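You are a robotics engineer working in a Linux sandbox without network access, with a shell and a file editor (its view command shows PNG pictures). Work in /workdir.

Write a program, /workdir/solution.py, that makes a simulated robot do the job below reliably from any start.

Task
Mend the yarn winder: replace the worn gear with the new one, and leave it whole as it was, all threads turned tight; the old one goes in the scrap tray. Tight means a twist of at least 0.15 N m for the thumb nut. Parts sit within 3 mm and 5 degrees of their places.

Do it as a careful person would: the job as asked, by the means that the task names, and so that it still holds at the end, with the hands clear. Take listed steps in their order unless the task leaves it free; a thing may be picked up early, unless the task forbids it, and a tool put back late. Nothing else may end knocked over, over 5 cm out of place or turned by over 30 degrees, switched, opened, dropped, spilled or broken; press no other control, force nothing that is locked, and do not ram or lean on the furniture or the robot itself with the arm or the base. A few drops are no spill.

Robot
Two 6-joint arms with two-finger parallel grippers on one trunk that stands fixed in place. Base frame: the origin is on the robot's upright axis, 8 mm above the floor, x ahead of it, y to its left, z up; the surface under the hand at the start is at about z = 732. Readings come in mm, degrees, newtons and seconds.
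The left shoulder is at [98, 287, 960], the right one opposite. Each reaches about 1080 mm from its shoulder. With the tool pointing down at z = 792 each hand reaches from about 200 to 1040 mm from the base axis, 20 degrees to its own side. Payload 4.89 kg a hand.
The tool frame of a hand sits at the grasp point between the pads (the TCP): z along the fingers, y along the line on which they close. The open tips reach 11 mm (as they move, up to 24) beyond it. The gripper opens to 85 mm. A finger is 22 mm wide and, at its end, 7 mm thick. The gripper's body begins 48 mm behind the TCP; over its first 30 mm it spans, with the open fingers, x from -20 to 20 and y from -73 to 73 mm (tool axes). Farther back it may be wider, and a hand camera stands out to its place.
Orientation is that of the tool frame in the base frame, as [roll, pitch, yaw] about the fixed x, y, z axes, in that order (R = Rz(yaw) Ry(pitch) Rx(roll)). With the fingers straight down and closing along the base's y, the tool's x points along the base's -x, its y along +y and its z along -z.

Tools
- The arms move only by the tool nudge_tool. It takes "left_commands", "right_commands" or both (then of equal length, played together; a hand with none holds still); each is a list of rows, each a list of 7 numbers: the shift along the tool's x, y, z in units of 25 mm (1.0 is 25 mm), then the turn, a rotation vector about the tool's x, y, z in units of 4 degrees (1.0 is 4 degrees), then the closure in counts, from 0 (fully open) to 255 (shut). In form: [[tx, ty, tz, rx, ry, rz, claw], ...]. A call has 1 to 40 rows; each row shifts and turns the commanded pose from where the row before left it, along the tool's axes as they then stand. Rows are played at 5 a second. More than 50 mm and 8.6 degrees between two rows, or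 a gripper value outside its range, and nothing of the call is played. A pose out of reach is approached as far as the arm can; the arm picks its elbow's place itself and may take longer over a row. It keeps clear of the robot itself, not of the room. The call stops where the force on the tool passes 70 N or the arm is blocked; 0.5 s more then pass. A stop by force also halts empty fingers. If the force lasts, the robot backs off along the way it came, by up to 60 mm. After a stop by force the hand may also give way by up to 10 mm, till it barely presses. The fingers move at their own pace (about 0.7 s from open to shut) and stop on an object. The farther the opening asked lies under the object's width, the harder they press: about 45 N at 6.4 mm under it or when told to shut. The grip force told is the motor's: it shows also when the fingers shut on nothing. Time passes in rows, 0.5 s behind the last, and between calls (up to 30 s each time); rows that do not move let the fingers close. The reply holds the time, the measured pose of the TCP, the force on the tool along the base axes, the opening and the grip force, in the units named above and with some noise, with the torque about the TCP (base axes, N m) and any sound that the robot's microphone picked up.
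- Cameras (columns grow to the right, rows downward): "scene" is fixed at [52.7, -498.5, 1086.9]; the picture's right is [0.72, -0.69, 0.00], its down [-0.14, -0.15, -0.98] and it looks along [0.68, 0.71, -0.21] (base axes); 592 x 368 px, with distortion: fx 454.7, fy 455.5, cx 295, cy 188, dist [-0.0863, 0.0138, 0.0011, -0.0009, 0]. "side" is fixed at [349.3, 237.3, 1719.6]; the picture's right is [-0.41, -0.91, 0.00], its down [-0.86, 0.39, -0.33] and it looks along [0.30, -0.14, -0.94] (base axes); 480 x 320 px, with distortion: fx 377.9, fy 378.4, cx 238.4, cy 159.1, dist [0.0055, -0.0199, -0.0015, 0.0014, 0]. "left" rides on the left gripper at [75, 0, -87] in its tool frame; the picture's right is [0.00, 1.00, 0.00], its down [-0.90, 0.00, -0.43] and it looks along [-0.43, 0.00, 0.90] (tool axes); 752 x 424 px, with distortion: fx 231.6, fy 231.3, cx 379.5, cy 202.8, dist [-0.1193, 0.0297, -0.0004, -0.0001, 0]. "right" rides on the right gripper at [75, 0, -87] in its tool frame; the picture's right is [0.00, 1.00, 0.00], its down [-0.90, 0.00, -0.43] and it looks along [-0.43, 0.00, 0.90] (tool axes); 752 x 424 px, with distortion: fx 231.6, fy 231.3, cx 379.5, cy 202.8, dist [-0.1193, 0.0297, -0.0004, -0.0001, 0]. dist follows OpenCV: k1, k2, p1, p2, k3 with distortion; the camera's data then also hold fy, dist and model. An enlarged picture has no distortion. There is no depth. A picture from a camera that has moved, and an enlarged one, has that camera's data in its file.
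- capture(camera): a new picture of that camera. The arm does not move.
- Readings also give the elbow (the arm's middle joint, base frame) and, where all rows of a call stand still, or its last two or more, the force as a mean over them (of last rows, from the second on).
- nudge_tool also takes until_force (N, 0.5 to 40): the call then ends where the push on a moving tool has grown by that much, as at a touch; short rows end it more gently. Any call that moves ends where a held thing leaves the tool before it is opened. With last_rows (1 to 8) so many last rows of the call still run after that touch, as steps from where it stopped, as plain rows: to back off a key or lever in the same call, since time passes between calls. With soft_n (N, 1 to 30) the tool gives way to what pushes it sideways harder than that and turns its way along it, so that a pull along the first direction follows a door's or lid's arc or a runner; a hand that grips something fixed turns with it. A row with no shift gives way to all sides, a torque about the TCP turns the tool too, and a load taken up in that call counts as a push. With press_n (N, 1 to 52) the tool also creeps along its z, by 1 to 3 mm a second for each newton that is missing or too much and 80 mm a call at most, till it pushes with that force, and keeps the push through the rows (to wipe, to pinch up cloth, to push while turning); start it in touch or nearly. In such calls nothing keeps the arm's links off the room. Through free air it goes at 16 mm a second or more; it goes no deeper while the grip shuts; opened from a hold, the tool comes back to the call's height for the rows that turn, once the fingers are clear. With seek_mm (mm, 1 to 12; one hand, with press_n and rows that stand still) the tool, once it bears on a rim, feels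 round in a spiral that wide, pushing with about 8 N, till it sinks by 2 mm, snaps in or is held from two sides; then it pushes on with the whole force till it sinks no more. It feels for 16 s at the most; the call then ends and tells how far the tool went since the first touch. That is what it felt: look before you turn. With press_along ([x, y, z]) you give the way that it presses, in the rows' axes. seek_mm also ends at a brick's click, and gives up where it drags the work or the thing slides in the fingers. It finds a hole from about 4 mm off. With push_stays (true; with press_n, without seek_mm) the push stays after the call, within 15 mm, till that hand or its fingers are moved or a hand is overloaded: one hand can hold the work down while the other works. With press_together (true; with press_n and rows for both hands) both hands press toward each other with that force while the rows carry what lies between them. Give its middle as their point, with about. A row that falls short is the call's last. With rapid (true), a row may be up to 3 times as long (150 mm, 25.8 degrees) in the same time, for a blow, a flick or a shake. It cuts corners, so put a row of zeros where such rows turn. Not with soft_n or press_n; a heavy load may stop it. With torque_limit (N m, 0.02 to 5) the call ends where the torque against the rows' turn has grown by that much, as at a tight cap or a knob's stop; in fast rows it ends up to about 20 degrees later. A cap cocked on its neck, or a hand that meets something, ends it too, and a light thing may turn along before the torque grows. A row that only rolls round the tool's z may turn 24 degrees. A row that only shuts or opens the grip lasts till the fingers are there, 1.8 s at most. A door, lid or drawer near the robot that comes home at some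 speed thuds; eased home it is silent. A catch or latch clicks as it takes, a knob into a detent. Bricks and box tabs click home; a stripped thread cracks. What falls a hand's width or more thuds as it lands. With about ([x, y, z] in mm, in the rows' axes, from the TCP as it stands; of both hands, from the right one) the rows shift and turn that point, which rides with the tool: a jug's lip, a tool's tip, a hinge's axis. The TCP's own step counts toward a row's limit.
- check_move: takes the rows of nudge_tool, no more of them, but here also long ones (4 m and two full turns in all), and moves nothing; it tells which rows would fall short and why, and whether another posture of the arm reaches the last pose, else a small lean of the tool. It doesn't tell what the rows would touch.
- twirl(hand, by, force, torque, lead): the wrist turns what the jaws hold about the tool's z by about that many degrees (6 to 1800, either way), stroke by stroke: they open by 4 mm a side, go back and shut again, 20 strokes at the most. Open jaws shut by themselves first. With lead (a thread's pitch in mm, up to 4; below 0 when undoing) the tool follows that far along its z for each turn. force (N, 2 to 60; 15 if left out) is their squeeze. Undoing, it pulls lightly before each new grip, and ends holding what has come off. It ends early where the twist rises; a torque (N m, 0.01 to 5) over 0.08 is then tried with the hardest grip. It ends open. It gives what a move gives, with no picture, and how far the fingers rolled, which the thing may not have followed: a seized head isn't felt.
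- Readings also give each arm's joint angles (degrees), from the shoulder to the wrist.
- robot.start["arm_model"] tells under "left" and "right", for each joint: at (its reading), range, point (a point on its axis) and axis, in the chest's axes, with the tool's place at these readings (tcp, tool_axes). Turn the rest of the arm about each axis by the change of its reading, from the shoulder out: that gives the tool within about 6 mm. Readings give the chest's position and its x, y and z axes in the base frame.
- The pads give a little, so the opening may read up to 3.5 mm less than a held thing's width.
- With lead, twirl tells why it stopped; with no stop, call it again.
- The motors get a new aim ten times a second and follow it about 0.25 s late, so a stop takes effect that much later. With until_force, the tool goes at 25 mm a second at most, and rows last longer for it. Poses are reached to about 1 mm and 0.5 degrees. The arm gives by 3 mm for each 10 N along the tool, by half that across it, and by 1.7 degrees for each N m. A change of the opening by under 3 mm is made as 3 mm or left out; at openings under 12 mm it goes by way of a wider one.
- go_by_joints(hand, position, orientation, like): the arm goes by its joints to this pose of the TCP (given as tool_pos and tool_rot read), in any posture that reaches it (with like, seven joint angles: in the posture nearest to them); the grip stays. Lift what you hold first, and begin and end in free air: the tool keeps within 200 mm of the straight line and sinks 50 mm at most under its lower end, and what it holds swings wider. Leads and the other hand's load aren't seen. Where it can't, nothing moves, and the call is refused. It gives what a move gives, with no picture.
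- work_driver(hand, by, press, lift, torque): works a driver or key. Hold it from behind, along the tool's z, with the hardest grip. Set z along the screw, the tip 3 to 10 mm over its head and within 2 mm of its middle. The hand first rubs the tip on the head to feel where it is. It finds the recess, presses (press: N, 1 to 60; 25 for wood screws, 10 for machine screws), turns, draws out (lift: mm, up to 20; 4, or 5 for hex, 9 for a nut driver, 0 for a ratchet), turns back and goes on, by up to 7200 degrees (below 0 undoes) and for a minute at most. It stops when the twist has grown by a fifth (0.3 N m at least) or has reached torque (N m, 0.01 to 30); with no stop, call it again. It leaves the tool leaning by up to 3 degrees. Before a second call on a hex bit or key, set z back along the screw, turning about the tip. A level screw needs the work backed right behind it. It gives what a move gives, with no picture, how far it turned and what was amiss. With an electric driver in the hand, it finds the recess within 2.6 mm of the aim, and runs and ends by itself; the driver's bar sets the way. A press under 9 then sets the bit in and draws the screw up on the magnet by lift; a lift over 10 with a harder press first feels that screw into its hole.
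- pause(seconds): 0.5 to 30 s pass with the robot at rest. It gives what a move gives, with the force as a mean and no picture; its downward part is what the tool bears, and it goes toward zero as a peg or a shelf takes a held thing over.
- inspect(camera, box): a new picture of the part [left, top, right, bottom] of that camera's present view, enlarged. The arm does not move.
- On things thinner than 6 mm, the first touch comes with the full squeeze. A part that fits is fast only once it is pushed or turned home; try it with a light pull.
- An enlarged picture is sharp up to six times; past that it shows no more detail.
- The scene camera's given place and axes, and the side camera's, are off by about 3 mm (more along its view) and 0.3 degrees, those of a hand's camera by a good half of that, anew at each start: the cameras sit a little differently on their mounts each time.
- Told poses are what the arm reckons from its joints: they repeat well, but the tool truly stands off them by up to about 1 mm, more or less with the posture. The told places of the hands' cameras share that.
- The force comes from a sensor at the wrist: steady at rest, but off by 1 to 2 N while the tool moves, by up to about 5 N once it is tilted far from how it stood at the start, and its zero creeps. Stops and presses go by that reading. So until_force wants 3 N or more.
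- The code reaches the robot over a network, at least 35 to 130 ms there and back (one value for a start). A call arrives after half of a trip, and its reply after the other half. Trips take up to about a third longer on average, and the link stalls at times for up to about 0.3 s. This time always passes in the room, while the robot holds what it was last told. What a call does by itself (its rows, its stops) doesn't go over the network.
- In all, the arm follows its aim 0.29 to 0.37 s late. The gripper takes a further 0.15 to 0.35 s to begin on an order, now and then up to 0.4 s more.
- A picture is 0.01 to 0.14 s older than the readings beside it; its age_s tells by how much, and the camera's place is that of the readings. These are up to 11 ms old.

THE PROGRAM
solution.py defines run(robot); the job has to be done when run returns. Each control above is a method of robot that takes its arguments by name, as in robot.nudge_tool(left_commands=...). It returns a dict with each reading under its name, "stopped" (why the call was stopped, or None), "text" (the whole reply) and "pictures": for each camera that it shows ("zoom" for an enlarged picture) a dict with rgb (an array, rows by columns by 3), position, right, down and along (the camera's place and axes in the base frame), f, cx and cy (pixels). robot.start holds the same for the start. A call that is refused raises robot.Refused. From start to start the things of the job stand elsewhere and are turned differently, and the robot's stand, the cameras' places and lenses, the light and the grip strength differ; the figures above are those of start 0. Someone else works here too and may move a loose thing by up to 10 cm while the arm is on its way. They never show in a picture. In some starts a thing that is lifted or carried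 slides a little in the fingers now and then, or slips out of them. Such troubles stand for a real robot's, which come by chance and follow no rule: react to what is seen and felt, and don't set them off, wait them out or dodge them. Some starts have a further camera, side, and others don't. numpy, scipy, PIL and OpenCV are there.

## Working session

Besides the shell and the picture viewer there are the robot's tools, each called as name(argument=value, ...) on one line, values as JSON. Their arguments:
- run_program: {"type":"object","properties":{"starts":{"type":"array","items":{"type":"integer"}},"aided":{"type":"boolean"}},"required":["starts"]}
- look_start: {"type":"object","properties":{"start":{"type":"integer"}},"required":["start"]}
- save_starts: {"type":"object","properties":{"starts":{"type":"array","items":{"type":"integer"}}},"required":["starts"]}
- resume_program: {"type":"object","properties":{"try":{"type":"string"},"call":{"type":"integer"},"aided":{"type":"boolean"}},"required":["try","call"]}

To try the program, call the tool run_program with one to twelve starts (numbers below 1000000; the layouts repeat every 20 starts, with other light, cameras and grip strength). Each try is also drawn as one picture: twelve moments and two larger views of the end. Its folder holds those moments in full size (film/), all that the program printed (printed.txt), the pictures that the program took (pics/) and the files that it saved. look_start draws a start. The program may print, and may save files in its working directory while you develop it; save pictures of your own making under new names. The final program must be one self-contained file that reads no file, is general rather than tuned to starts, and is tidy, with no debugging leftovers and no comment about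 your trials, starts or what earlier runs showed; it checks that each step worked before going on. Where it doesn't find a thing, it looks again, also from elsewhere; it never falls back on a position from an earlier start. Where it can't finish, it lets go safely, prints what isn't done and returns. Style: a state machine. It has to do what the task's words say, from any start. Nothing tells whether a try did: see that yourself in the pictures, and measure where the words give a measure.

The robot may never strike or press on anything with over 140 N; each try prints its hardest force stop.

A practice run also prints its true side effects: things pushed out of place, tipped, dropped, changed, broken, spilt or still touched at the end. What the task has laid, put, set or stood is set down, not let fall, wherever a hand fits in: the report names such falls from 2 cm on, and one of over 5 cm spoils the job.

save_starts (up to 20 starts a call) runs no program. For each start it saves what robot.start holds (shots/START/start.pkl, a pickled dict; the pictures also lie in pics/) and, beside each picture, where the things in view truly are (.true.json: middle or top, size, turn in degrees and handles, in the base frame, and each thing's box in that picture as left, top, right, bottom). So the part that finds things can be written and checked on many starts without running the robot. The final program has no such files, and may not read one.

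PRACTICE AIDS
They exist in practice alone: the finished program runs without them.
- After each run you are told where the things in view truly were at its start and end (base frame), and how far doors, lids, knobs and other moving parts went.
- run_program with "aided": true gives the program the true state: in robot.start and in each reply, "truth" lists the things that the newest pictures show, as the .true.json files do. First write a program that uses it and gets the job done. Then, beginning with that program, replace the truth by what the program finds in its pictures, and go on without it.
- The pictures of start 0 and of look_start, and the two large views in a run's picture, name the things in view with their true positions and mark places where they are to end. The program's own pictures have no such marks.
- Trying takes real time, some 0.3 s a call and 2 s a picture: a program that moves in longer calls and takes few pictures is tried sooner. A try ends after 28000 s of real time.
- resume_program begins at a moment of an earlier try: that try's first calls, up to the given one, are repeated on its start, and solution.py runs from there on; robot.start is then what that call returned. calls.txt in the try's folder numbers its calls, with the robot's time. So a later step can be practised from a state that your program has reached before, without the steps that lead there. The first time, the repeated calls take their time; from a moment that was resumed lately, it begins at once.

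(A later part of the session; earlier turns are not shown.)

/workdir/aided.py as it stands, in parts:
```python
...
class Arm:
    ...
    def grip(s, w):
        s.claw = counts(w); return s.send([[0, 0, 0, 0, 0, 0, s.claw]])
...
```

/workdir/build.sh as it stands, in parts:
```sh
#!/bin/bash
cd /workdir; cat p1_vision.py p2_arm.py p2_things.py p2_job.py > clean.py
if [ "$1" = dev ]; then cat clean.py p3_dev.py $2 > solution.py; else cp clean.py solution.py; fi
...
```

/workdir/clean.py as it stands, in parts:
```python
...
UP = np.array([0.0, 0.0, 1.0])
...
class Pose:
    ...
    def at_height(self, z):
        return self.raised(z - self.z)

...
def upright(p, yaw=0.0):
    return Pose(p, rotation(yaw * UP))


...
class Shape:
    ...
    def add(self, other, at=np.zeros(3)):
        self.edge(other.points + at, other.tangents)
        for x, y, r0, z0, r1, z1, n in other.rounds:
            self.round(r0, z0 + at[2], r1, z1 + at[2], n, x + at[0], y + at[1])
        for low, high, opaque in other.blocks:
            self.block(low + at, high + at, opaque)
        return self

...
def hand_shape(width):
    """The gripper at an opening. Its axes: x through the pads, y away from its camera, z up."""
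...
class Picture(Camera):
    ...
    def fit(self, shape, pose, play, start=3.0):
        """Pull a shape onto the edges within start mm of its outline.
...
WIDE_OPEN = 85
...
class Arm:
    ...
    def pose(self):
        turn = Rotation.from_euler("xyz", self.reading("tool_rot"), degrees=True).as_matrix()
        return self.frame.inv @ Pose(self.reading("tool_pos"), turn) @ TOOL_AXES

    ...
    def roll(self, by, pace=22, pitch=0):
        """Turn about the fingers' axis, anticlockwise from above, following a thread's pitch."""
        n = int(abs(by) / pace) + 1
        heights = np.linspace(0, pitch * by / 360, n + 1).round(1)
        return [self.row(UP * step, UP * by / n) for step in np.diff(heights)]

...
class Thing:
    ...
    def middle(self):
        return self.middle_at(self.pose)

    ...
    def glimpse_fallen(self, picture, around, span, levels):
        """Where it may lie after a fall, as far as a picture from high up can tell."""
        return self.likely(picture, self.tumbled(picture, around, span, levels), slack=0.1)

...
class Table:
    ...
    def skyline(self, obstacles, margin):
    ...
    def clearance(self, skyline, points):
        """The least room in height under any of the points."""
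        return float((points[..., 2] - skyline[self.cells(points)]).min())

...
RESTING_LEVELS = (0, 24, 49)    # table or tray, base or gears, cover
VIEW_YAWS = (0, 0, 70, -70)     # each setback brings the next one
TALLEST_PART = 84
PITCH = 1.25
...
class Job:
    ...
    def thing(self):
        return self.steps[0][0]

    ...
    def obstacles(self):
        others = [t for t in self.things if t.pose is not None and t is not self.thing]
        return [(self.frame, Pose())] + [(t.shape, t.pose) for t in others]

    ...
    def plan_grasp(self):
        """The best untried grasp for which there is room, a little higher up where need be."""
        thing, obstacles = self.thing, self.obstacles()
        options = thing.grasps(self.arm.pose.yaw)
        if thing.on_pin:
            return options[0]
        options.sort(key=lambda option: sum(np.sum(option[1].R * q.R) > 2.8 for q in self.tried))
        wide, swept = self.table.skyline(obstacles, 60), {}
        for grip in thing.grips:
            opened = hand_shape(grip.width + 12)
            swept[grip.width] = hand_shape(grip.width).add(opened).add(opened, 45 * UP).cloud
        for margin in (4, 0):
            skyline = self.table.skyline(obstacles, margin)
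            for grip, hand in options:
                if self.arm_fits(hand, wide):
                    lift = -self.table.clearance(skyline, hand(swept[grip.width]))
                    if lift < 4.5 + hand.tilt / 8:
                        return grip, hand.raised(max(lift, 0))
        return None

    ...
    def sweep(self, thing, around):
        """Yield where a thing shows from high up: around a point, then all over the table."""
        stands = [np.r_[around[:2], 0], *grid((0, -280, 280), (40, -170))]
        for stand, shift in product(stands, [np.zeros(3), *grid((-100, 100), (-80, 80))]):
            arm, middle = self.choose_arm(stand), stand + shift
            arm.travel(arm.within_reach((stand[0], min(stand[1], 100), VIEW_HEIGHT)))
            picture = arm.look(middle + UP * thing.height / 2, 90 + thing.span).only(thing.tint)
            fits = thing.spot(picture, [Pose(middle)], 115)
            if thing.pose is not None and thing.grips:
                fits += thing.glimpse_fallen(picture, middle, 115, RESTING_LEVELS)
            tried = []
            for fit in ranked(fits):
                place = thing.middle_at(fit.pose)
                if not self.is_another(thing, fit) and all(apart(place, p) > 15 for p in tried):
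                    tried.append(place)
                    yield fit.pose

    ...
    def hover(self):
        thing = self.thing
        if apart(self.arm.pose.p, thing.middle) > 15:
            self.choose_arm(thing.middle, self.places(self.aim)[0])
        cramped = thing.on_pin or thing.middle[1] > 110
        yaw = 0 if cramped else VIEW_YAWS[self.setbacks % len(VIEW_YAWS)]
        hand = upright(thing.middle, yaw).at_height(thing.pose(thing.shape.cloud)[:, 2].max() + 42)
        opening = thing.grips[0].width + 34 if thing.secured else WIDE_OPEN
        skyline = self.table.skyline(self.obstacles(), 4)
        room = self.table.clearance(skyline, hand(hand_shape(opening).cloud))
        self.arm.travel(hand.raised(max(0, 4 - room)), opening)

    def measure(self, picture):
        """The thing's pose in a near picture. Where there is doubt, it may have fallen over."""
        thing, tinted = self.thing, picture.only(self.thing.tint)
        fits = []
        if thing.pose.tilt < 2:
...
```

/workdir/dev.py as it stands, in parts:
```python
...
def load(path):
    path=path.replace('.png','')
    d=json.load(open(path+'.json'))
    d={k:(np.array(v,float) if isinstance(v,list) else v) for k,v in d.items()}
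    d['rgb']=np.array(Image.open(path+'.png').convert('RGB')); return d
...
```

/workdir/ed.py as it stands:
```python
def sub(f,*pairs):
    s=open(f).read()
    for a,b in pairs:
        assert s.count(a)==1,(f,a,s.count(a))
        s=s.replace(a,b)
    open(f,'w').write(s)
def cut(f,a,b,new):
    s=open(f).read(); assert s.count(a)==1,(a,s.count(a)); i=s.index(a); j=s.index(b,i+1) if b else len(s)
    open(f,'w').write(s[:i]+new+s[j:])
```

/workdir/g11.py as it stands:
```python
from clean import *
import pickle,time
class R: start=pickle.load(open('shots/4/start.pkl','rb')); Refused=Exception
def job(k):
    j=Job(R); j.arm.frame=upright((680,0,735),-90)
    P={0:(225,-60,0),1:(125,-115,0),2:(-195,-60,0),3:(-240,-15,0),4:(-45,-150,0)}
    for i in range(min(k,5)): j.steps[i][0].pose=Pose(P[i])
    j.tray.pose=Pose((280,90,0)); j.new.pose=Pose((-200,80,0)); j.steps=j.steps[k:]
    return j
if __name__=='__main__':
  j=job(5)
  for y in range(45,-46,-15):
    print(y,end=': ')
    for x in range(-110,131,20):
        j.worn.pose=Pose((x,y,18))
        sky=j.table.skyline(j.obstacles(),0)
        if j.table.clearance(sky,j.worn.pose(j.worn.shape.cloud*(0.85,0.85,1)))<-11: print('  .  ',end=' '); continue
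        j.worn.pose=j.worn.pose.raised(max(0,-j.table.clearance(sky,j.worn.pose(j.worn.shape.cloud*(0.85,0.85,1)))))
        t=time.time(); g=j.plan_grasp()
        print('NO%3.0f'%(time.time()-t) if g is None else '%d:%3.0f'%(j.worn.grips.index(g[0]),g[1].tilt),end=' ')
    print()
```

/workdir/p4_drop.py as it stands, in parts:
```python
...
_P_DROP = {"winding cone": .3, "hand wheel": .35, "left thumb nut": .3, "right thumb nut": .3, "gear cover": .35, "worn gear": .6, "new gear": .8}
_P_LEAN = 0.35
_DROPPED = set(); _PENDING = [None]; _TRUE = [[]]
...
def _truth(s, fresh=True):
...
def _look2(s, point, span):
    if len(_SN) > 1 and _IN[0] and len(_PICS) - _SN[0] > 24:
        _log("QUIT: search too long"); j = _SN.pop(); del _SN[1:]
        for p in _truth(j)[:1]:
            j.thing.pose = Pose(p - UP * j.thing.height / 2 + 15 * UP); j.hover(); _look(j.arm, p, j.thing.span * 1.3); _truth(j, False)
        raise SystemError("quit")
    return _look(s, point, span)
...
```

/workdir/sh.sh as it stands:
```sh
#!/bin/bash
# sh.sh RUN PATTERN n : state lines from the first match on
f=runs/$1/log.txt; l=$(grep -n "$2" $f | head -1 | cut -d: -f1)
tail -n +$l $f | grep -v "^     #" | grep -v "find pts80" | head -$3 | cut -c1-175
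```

```bash
cd /workdir && for s in 100 110 111; do echo == $s; l=$(grep -n "DROP at" runs/019_start$s/log.txt | tail -1 | cut -d: -f1); tail -n +$l runs/019_start$s/log.txt | grep -E "fallen.*\[|TROUBLE|out of reach" | cut -c1-118 | head -24; done; python3 - <<'E'
from clean import *
import json,glob
for k in range(20):
    T={}
    for f in glob.glob(f'shots/{k}/pics/*.true.json'):
        d=json.load(open(f)); d=d if isinstance(d,list) else d.get('things',d)
        for t in d: T[t['name']]=t
    if k==0: print(T.get('leaflet'), T['gear cover'])
E
```

```text
== 100
  !!TROUBLE Trouble('drop')
     @64 fallen span115 cpu17.2 [141 -55 44 tilt 19 s0.26 e2.5] [145 -57 55 tilt 152 s0.26 e2.4]
     @70 fallen span115 cpu44.7 [31 24 13 tilt 92 s0.24 e2.0]
     @76 fallen span115 cpu39.8 [-58 -27 50 tilt 171 s0.29 e3.9] [-62 -24 12 tilt 157 s0.30 e3.5]
     @80 fallen span115 cpu40.0 [-124 0 61 tilt 9 s0.71 e7.3] [-137 5 31 tilt 20 s0.67 e6.9] [-136 3 35 tilt 20 s0.65 
     @82 fallen span20 cpu7.9 [-125 -1 58 tilt 1 s0.71 e7.3] [-125 -1 57 tilt 0 s0.69 e7.0]
     @84 fallen span115 cpu20.6 [10 -0 58 tilt 9 s0.24 e2.6]
     @88 fallen span115 cpu34.4 [-132 1 42 tilt 10 s0.69 e6.6] [-133 1 39 tilt 13 s0.68 e6.4] [-133 4 46 tilt 28 s0.59
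     @92 fallen span20 cpu8.6 [-127 -1 58 tilt 4 s0.77 e7.7] [-126 -1 57 tilt 10 s0.47 e5.0] [-122 0 50 tilt 12 s0.38 
     @94 fallen span115 cpu30.2 [35 258 30 tilt 169 s0.44 e5.3] [111 253 34 tilt 141 s0.37 e4.6] [117 207 80 tilt 170 
     #95 l t502 n15 (33.5 253.9 178.3|0.5 -0.1 0.1) w85.0 F [-0.1, -0.2, 0.5] T -0.01  left hand out of reach, approac
  !!TROUBLE Trouble('the left arm fell short')
     #100 l t518 n14 (35.3 257.0 155.0|0.1 0.1 -0.0) w84.8 F [-0.1, 0.4, 0.1] T 0.0  left hand out of reach, approache
  !!TROUBLE Trouble('the left arm fell short')
     #102 l t520 n16 (34.7 256.0 164.5|0.4 -0.2 -0.0) w84.8 F [0.1, -0.6, 0.2] T -0.02  left hand out of reach, approa
  !!TROUBLE Trouble('the left arm fell short')
     #104 l t522 n16 (34.0 255.3 169.8|0.5 -0.2 -0.0) w84.8 F [0.0, 0.0, -0.4] T -0.01  left hand out of reach, approa
  !!TROUBLE Trouble('the left arm fell short')
     @108 fallen span20 cpu8.0 [131 237 83 tilt 46 s0.38 e3.6]
     #109 r t542 n6 (124.0 219.0 173.2|0.3 -0.0 0.1) w85.0 F [0.3, 0.2, -1.0] T -0.02  right hand out of reach, approa
  !!TROUBLE Trouble('the right arm fell short')
     @113 fallen span20 cpu8.0 [43 246 80 tilt 39 s0.35 e3.6]
     @115 fallen span20 cpu7.8 [45 246 91 tilt 50 s0.34 e3.5] [44 252 77 tilt 36 s0.34 e3.4]
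  !!TROUBLE Trouble('it is no longer between the fingers')
== 110
  !!TROUBLE Trouble('drop')
     @61 fallen span115 cpu26.9 [-76 -18 34 tilt 170 s0.35 e4.1] [18 -4 55 tilt 151 s0.36 e3.7] [30 -10 83 tilt 49 s0.
     @69 fallen span115 cpu10.4 [137 -33 34 tilt 169 s0.24 e3.2] [137 -34 37 tilt 9 s0.25 e2.7] [141 -49 54 tilt 90 s0
     @75 fallen span115 cpu34.6 [-77 -17 33 tilt 168 s0.31 e3.7] [2 7 13 tilt 150 s0.30 e3.5]
     @79 fallen span115 cpu12.8 [137 -34 41 tilt 171 s0.23 e2.9]
     @83 fallen span115 cpu38.5 [-64 -24 12 tilt 159 s0.33 e3.9] [-60 -28 31 tilt 169 s0.25 e3.2] [12 -1 11 tilt 26 s0
     @87 fallen span115 cpu43.0 [-145 5 12 tilt 153 s0.71 e8.5] [-145 7 12 tilt 160 s0.70 e8.4] [-145 7 10 tilt 23 s0.
     @93 fallen span115 cpu38.6 [-145 7 11 tilt 25 s0.76 e7.6] [-145 7 10 tilt 22 s0.72 e7.4] [-145 7 10 tilt 20 s0.73
     @95 fallen span20 cpu7.6 [-141 3 35 tilt 26 s0.39 e4.0] [-140 10 36 tilt 31 s0.34 e3.5]
  !!TROUBLE Trouble('there is no room for the hand')
     @99 fallen span20 cpu8.4 [-127 0 59 tilt 4 s0.63 e6.1]
     @101 fallen span115 cpu42.1 [13 0 11 tilt 162 s0.26 e3.1] [14 9 38 tilt 90 s0.32 e2.8] [14 1 12 tilt 158 s0.24 e2
     @106 fallen span115 cpu17.8 [-167 31 76 tilt 41 s0.24 e2.6]
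     #115 r t651 n37 (729.2 -790.2 215.4|-0.1 0.2 46.7) w85.0 F [0.1, 0.3, 0.2] T -0.01  right hand out of reach, appr
  !!TROUBLE Trouble('the right arm fell short')
  !!TROUBLE Trouble('there is no room for the hand')
  !!TROUBLE Trouble('there is no room for the hand')
  !!TROUBLE Trouble('there is no room for the hand')
     #126 r t684 n30 (900.3 -1057.0 174.9|0.1 0.5 38.5) w85.0 F [-0.4, 0.6, -0.3] T 0.0  right hand out of reach, appr
  !!TROUBLE Trouble('the right arm fell short')
     #140 r t765 n33 (487.9 -560.2 297.5|0.1 0.1 -0.1) w85.0 F [0.0, 0.2, 0.0] T -0.01  right hand out of reach, appro
  !!TROUBLE Trouble('the right arm fell short')
  !!TROUBLE Trouble('there is no room for the hand')
== 111
  !!TROUBLE Trouble('drop')
     @137 fallen span115 cpu15.2 [210 -132 9 tilt 12 s0.79 e8.1] [210 -133 13 tilt 152 s0.53 e6.3] [200 -128 31 tilt 2
     @139 fallen span20 cpu8.3 [210 -134 8 tilt 1 s0.78 e7.9] [210 -134 8 tilt 1 s0.78 e7.9] [210 -134 8 tilt 2 s0.77 
     @141 fallen span115 cpu30.7 [15 206 11 tilt 164 s0.36 e4.2] [16 180 51 tilt 136 s0.31 e3.7] [13 177 69 tilt 59 s0
     @147 fallen span115 cpu19.4 [8 249 30 tilt 164 s0.28 e3.3] [7 246 39 tilt 139 s0.24 e3.2] [7 253 38 tilt 101 s0.2
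     #148 l t643 n15 (5.6 202.0 202.7|-0.0 -0.3 0.1) w84.6 F [-0.3, 0.0, 0.5] T 0.0  left hand out of reach, approache
  !!TROUBLE Trouble('the left arm fell short')
     #151 l t649 n11 (5.0 200.8 212.1|0.3 -0.4 0.1) w84.6 F [0.1, 0.5, -0.3] T 0.0  left hand out of reach, approached
  !!TROUBLE Trouble('the left arm fell short')
     @162 fallen span115 cpu27.4 [-125 242 11 tilt 164 s0.24 e2.9]
     @169 fallen span115 cpu38.4 [209 -133 10 tilt 14 s0.76 e7.7] [211 -133 11 tilt 165 s0.58 e7.4] [211 -132 12 tilt 
     #180 l t884 n26 (-482.7 -424.2 239.8|0.3 -0.1 -33.9) w84.6 F [0.3, 0.1, 0.0] T 0.03  left hand out of reach, appr
  !!TROUBLE Trouble('the left arm fell short')
     #182 l t886 n21 (-483.1 -425.0 239.8|0.2 -0.1 -33.8) w84.6 F [0.3, -0.9, -0.1] T 0.02  left hand out of reach, ap
  !!TROUBLE Trouble('the left arm fell short')
     #184 l t888 n21 (-483.1 -425.0 239.8|0.2 -0.1 -33.8) w84.6 F [0.4, -0.6, 0.0] T 0.02  left hand out of reach, app
  !!TROUBLE Trouble('the left arm fell short')
     #186 l t890 n30 (-483.1 -425.0 239.8|0.2 -0.1 -33.8) w84.6 F [0.3, -0.5, 0.1] T 0.03  left hand out of reach, app
  !!TROUBLE Trouble('the left arm fell short')
     #188 l t892 n21 (-483.1 -425.0 239.8|0.2 -0.1 -33.8) w84.6 F [0.4, -1.0, 0.0] T 0.02  left hand out of reach, app
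  !!TROUBLE Trouble('the left arm fell short')
     #190 l t894 n21 (-483.1 -425.0 239.8|0.2 -0.1 -33.8) w84.6 F [0.2, -0.7, 0.2] T 0.02  left hand out of reach, app
  !!TROUBLE Trouble('the left arm fell short')
None {'name': 'gear cover', 'centre': [642.0, 109.0, 789.0], 'size': [286.0, 96.0, 28.0], 'yaw': -89.0, 'tilt': 0, 'foot_top_z': [775.0, 803.0], 'box': [185, 193, 314, 236]}
```

```bash
cd /workdir && grep -n "frames" runs/019_start110/log.txt; sed -n '/@106 fallen/,/#118 /p' runs/019_start110/log.txt | cut -c1-330; echo; sed -n '/@169 fallen/,/#180 /p' runs/019_start111/log.txt | cut -c1-260
```

```text
9:   frames [('(730.5 -143.6 730.2|0.0 0.0 -94.9)', array([-3.17, -0.1 , -4.09])), ('(730.5 -143.6 730.2|0.0 0.0 -94.9)', array([0., 0., 0.]))]
     @106 fallen span115 cpu17.8 [-167 31 76 tilt 41 s0.24 e2.6]
LOOK  right thumb nut ASIDE t594
     #107 l t615 n13 (-616.5 -335.7 299.6|0.0 -0.1 0.3) w85.0 F [-0.7, 0.1, -0.4] T -0.01  
     #108 r t619 n19 (-166.0 31.2 132.8|-0.2 0.0 0.0) w85.0 F [0.0, 0.5, 0.4] T -0.01  
     @109 fallen span20 cpu8.0
  TRUTH thumb nut [  898.7 -1054.9  -726.2] tilt 90 | believed [-166.7   30.5   76.3] tilt 41
SEARCH  right thumb nut ASIDE t619
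     #110 r t631 n16 (378.7 -250.0 298.2|-0.0 0.2 0.0) w85.0 F [0.2, 0.7, 0.0] T 0.01  
     #111 l t635 n13 (-278.4 37.9 299.3|-0.0 0.1 -0.2) w85.0 F [-0.9, -0.1, -0.1] T -0.01  
     @112 find pts219 g1 span115 cpu0.0 (-495.0 -155.0 0.0|0.0 0.0 0.0) score 0.00 other 0.00
     @112 fallen span115 cpu7.5
     #113 l t644 n2 (-279.9 40.6 300.6|-0.0 0.1 -0.2) w85.0 F [-1.1, 0.7, 0.2] T -0.02  
QUIT: search too long
  TRUTH thumb nut [  899.7 -1055.7  -726. ] tilt 90 | believed [-166.7   30.5   76.3] tilt 41
     #114 l t647 n13 (-615.1 -337.7 298.7|0.1 0.1 0.3) w85.0 F [0.2, 0.3, 0.5] T -0.01  
     #115 r t651 n37 (729.2 -790.2 215.4|-0.1 0.2 46.7) w85.0 F [0.1, 0.3, 0.2] T -0.01  right hand out of reach, approached as far as the arm can: row 15 (row 15: joint 6 at its end (1 is at the shoulder); short by 10.0 mm and 1.0 degrees)
  !!TROUBLE Trouble('the right arm fell short')
RECOVER  right thumb nut ASIDE t651
     #116 r t652 n3 (728.9 -790.3 216.0|-0.2 0.2 46.7) w85.0 F [-0.1, 0.4, 0.1] T -0.01  
LOOK  right thumb nut ASIDE t652
     #117 r t659 n32 (899.3 -1055.5 14.2|0.0 0.3 -70.3) w85.0 F [-0.3, 0.3, 0.1] T 0.0  
     @118 find pts219 g1 span20 cpu0.0 (898.7 -1054.7 -719.0|0.0 0.0 0.0) score 0.44 other 0.00
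     @118 fallen span20 cpu2.9
  TRUTH thumb nut [  898.7 -1054.9  -726.2] tilt 90 | believed [  898.7 -1054.7  -711. ] tilt 0
GRASP  right thumb nut ASIDE t659
MAKE_ROOM  right thumb nut ASIDE t659
  !!TROUBLE Trouble('there is no room for the hand')
RECOVER  right thumb nut ASIDE t659
     #119 r t664 n3 (899.3 -1055.5 14.3|0.0 0.3 -70.3) w85.0 F [-0.1, 0.4, -0.1] T -0.01  
LOOK  right thumb nut ASIDE t664
     #120 r t670 n30 (899.1 -1055.0 15.8|-0.1 -0.1 0.3) w85.0 F [0.0, 0.7, 0.1] T -0.01  
     @121 find pts219 g1 span20 cpu0.0 (900.2 -1056.6 -719.0|0.0 0.0 0.0) score 0.49 other 0.00
     @121 fallen span20 cpu3.3
  TRUTH thumb nut [  898.7 -1054.9  -726.2] tilt 90 | believed [  900.2 -1056.6  -711. ] tilt 0
GRASP  right thumb nut ASIDE t670
MAKE_ROOM  right thumb nut ASIDE t670
  !!TROUBLE Trouble('there is no room for the hand')
RECOVER  right thumb nut ASIDE t670
     #122 r t675 n3 (899.0 -1054.9 15.8|-0.1 -0.1 0.3) w85.0 F [-0.1, 0.5, 0.0] T 0.0  
LOOK  right thumb nut ASIDE t675
     #123 r t676 n2 (900.0 -1056.3 16.0|-0.1 -0.1 -0.2) w85.0 F [-0.3, 0.7, 0.2] T -0.03  
     @124 find pts219 g1 span20 cpu0.0 (898.2 -1058.7 -719.0|0.0 0.0 0.0) score 0.41 other 0.00
     @124 fallen span20 cpu3.4
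  TRUTH thumb nut [  898.7 -1054.9  -726.2] tilt 90 | believed [  898.2 -1058.7  -711. ] tilt 0
GRASP  right thumb nut ASIDE t676
MAKE_ROOM  right thumb nut ASIDE t676
  !!TROUBLE Trouble('there is no room for the hand')
RECOVER  right thumb nut ASIDE t676
     #125 r t681 n3 (900.0 -1056.4 16.0|-0.1 -0.1 -0.2) w85.0 F [-0.2, 0.8, 0.0] T -0.03  
LOOK  right thumb nut ASIDE t681
     #126 r t684 n30 (900.3 -1057.0 174.9|0.1 0.5 38.5) w85.0 F [-0.4, 0.6, -0.3] T 0.0  right hand out of reach, approached as far as the arm can: row 11 (row 11: joint 6 at its end (1 is at the shoulder); short by 1.0 mm and 6.0 degrees)
  !!TROUBLE Trouble('the right arm fell short')
  TRUTH thumb nut [  898.7 -1054.9  -726.2] tilt 90 | believed [  898.2 -1058.7  -711. ] tilt 0
RECOVER  right thumb nut ASIDE t684
     #127 r t685 n3 (900.3 -1057.0 174.9|0.1 0.5 38.4) w85.0 F [-0.6, 0.5, -0.4] T 0.0  
LOOK  right thumb nut ASIDE t685
     #128 r t692 n32 (898.3 -1058.4 15.6|0.3 0.1 -70.1) w85.0 F [0.1, 0.4, 0.1] T 0.01  
     @129 find pts219 g1 span20 cpu0.0 (898.2 -1053.1 -719.0|0.0 0.0 0.0) score 0.30 other 0.00
     @129 fallen span20 cpu3.6
  TRUTH thumb nut [  898.7 -1054.9  -726.2] tilt 90 | believed [  898.2 -1058.7  -711. ] tilt 0
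  TRUTH thumb nut [  898.7 -1054.9  -726.2] tilt 90 | believed [  898.2 -1058.7  -711. ] tilt 0
SEARCH  right thumb nut ASIDE t692
     #130 r t700 n16 (898.6 -1058.2 300.5|-0.3 0.0 -0.1) w85.0 F [0.0, 1.1, -0.5] T -0.01  
     @131 find pts219 g1 span115 cpu0.2 (896.5 -1106.6 0.0|0.0 0.0 0.0) score 0.15 other 0.00
     @131 fallen span115 cpu16.0
     #132 r t717 n2 (898.8 -1058.2 299.6|0.1 0.3 -0.1) w85.0 F [0.3, 0.3, 0.0] T -0.01  
     @133 find pts219 g1 span115 cpu0.1 (897.1 -1106.8 0.0|0.0 0.0 0.0) score 0.15 other 0.00
     @133 fallen span115 cpu13.0
     #134 r t732 n2 (898.0 -1059.1 300.5|0.4 -0.1 -0.1) w85.0 F [-0.1, 0.3, -0.5] T -0.01  
     @135 find pts219 g1 span115 cpu0.1 (896.4 -1107.8 0.0|0.0 0.0 0.0) score 0.15 other 0.00
     @135 fallen span115 cpu12.6
     #136 r t746 n2 (898.2 -1059.0 299.3|-0.3 -0.1 -0.1) w85.0 F [-0.3, 0.6, -0.1] T 0.0  
     @137 find pts219 g1 span115 cpu0.0 (883.5 -1094.5 -0.0|0.0 0.0 0.0) score 0.00 other 0.00
     @137 fallen span115 cpu6.7
     #138 r t754 n2 (898.2 -1059.0 300.4|0.1 0.3 -0.1) w85.0 F [-0.2, -0.1, 0.2] T 0.0  
     @139 find pts219 g1 span115 cpu0.0 (886.8 -1088.6 0.0|0.0 0.0 0.0) score 0.00 other 0.00
     @139 fallen span115 cpu7.1
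     #140 r t765 n33 (487.9 -560.2 297.5|0.1 0.1 -0.1) w85.0 F [0.0, 0.2, 0.0] T -0.01  right hand out of reach, approached as far as the arm can: row 15 (row 15: the arm would meet the robot's body; short by 19.0 mm and 0.0 degrees)
  !!TROUBLE Trouble('the right arm fell short')
RECOVER  right thumb nut ASIDE t765
     #141 r t766 n3 (487.8 -560.3 297.6|0.1 0.1 -0.1) w85.0 F [0.2, 0.2, 0.0] T -0.02  
LOOK  right thumb nut ASIDE t766
     #142 r t773 n30 (901.0 -1057.3 18.4|-0.2 -0.3 -0.1) w85.0 F [-0.6, 0.6, 0.4] T 0.0  
     @143 find pts219 g1 span20 cpu0.0 (899.7 -1056.4 -719.0|0.0 0.0 0.0) score 0.48 other 0.00
     @143 fallen span20 cpu2.8
  TRUTH thumb nut [  898.7 -1054.9  -726.2] tilt 90 | believed [  899.7 -1056.4  -711. ] tilt 0
GRASP  right thumb nut ASIDE t773
MAKE_ROOM  right thumb nut ASIDE t773
  !!TROUBLE Trouble('there is no room for the hand')
GIVE_UP  right thumb nut ASIDE t773
     #144 r t782 n27 (377.7 -252.0 301.8|0.0 -0.1 -0.1) w85.0 F [-0.3, 0.2, -0.2] T 0.0  

     @169 fallen span115 cpu38.4 [209 -133 10 tilt 14 s0.76 e7.7] [211 -133 11 tilt 165 s0.58 e7.4] [211 -132 12 tilt 157 s0.59 e7.1]
     #170 r t839 n2 (280.0 40.0 300.0|0.2 -0.1 0.2) w85.0 F [-0.1, 0.5, -0.4] T -0.01  
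     @171 find pts219 g1 span115 cpu0.0 (265.5 -154.9 -0.0|0.0 0.0 0.0) score 0.00 other 0.00
     @171 fallen span115 cpu6.6
     #172 r t847 n2 (280.1 40.4 300.6|-0.3 -0.2 0.2) w85.0 F [-0.1, -0.2, 0.0] T -0.01  
     @173 find pts219 g1 span115 cpu0.1 (166.0 8.0 0.0|0.0 0.0 0.0) score 0.00 other 0.00
     @173 fallen span115 cpu9.1
     #174 r t858 n2 (279.9 40.1 299.2|0.2 -0.1 -0.3) w85.0 F [-0.2, 0.5, 0.3] T 0.0  
     @175 find pts219 g1 span115 cpu0.0 (265.2 5.3 0.0|0.0 0.0 0.0) score 0.00 other 0.00
     @175 fallen span115 cpu7.0
     #176 r t867 n9 (0.3 -171.8 301.7|0.0 0.1 0.2) w85.0 F [-0.2, -0.1, -0.6] T 0.01  
     @177 find pts219 g1 span115 cpu0.1 (-57.9 -66.2 0.1|0.0 0.0 0.0) score 0.00 other 0.00
     @177 fallen span115 cpu9.4
     #178 r t878 n2 (0.6 -170.2 299.4|0.0 0.1 0.2) w85.0 F [-0.2, 0.0, -0.2] T 0.0  
QUIT: search too long
  TRUTH thumb nut [-542.1 -666.3 -726. ] tilt 90 | believed [-124.7  242.    10.9] tilt 164
     #179 r t882 n15 (565.7 -321.1 300.8|0.1 0.0 -0.2) w85.0 F [0.0, 0.7, 0.0] T -0.01  
     #180 l t884 n26 (-482.7 -424.2 239.8|0.3 -0.1 -33.9) w84.6 F [0.3, 0.1, 0.0] T 0.03  left hand out of reach, approached as far as the arm can: row 6 (row 6: the arm would meet the robot's body; short by 32.0 mm and 5.0 degrees)
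```

```bash
cd /workdir && python3 - <<'E'
from ed import *
sub('p2_job.py',
("                fits += thing.glimpse_fallen(picture, middle, 115, RESTING_LEVELS)\n",
 "                fallen = thing.glimpse_fallen(picture, middle, 115, RESTING_LEVELS)\n                fits += [fit for fit in fallen if fit.pose.p[1] < BEFORE_LEAFLET]\n"),
("VIEW_YAWS = (0, 0, 70, -70)     # each setback brings the next one\n",
 "BEFORE_LEAFLET = 170            # its drawings of the parts stand farther back\nVIEW_YAWS = (0, 0, 70, -70)     # each setback brings the next one\nLINE_OF_SIGHT = np.linspace((0, -12, 12), (0, -75, 87), 25)  # to the camera, in the hand's axes\n"),
("            swept[grip.width] = hand_shape(grip.width).add(opened).add(opened, 45 * UP).cloud\n",
 "            body = hand_shape(grip.width).add(opened).add(opened, 45 * UP)\n            swept[grip.width] = np.vstack([body.cloud, LINE_OF_SIGHT])\n"))
cut('p2_job.py',"        cramped = thing.on_pin","        room = self.table.clearance(skyline, hand(hand_shape(opening).cloud))",'''        skyline = self.table.skyline(self.obstacles(), 4)
        cramped = thing.on_pin or thing.middle[1] > 110
        yaws = [0] if cramped else np.roll(VIEW_YAWS, -self.setbacks)
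        hand = max((upright(thing.middle, yaw) for yaw in yaws),
                   key=lambda hand: self.table.clearance(skyline, hand(LINE_OF_SIGHT)) > 0)
        hand = hand.at_height(thing.pose(thing.shape.cloud)[:, 2].max() + 42)
        opening = thing.grips[0].width + 34 if thing.secured else WIDE_OPEN
''')
sub('p4_drop.py',("        for p in _truth(j)[:1]:\n","        for p in [p for p in _truth(j)[:1] if p[2] > -20]:\n"),("_P_LEAN = 0.35","_P_LEAN = 0.1"))
E
./build.sh dev p4_drop.py; awk 'length>100{print FILENAME": "FNR": "length}' clean.py; python3 g11.py; ./sh.sh 019_start106 "the held thing left" 1; grep -c "" runs/019_start106/log.txt; grep -h "held thing left" -B3 -A14 runs/019_start106/log.txt | tail -32 | cut -c1-160
```

```text
1665 solution.py
45: 0:  0 0:  0 0:  0 0:  0 0:  0 0:  0 0:  0 0:  0 1:  5 1: 15   .     .   1: 15 
30:   .   0:  0 0:  0   .   0:  0 0:  0 0:  0 0:  0   .   1:  5 1: 10   .     .   
15:   .   0:  0   .     .     .     .     .     .     .     .   1: 15   .     .   
0:   .   0:  0   .     .     .     .     .     .     .     .   0:  0   .     .   
-15:   .   0:  0   .     .     .     .     .     .     .     .   0:  0   .     .   
-30:   .   0:  0 0:  0   .   0:  0 0:  0 0:  0 0:  0   .   0:  0 0:  0   .     .   
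-45: 0:  0 0:  0 0:  0 0:  0 0:  0 0:  0 0:  0 0:  0 0:  0 0:  0 0:  0 0:  0 0:  0 
  !!TROUBLE Trouble('stopped in row 7 (left hand): the held thing left the tool; the commanded pose is now the measured one')
755
DRAW_OFF  hand wheel MOUNT t858
     #310 l t859 n4 (-226.0 -141.2 46.7|-0.4 0.4 2.4) w27.9 F [-0.7, 0.5, -0.6] T -0.01 {'until_force': 20} 
CARRY  hand wheel MOUNT t859
     #311 l t862 n14 (-172.1 -98.0 131.2|-0.1 0.5 1.5) w0.0 F [-1.1, 0.6, 0.0] T -0.01  heard: thud | stopped in row 7 (left hand): the held thing left the tool
  !!TROUBLE Trouble('stopped in row 7 (left hand): the held thing left the tool; the commanded pose is now the measured one')
RECOVER  hand wheel MOUNT t862
     #312 l t863 n3 (-172.4 -98.1 131.4|-0.1 0.4 1.5) w0.0 F [-1.3, 0.5, -0.1] T 0.0  
     #313 l t864 n1 (-172.2 -98.5 174.9|0.2 0.0 1.5) w0.0 F [-0.8, 0.7, 0.3] T 0.0  
  TRUTH hand wheel [-202.2 -131.    18.1] tilt 0 | believed [-172.3  -98.5  114.3] tilt 0
SEARCH  hand wheel MOUNT t864
     #314 l t865 n4 (-172.3 -97.7 300.2|0.1 -0.0 -0.3) w85.0 F [-1.1, 0.1, -0.2] T 0.01  
     @315 find pts224 g30 span115 cpu4.6 (-201.4 -130.8 0.4|0.0 0.0 22.7) score 0.92 other 0.13
     @315 fallen span115 cpu20.3 [-201 -131 18 tilt 0 s0.92 e11.9] [-201 -131 18 tilt 0 s0.92 e11.9] [-204 -128 22 tilt 147 s0.69 e6.8] [-191 -141 38 tilt 52 s0
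LOOK  hand wheel MOUNT t865
     #316 l t895 n21 (-201.7 -132.1 78.8|0.0 0.3 70.2) w85.0 F [-0.7, 0.6, 0.5] T 0.03  
     @317 find pts224 g30 span20 cpu0.8 (-202.8 -130.3 0.4|-0.0 -0.0 21.1) score 0.80 other 0.00
     @317 fallen span20 cpu8.5 [-203 -130 18 tilt 0 s0.80 e10.8] [-203 -130 18 tilt 0 s0.80 e10.8] [-203 -130 18 tilt 0 s0.80 e10.8] [-203 -130 18 tilt 0 s0.80 
  TRUTH hand wheel [-202.2 -131.    18.1] tilt 0 | believed [-202.8 -130.3   18.4] tilt 0
GRASP  hand wheel MOUNT t895
```

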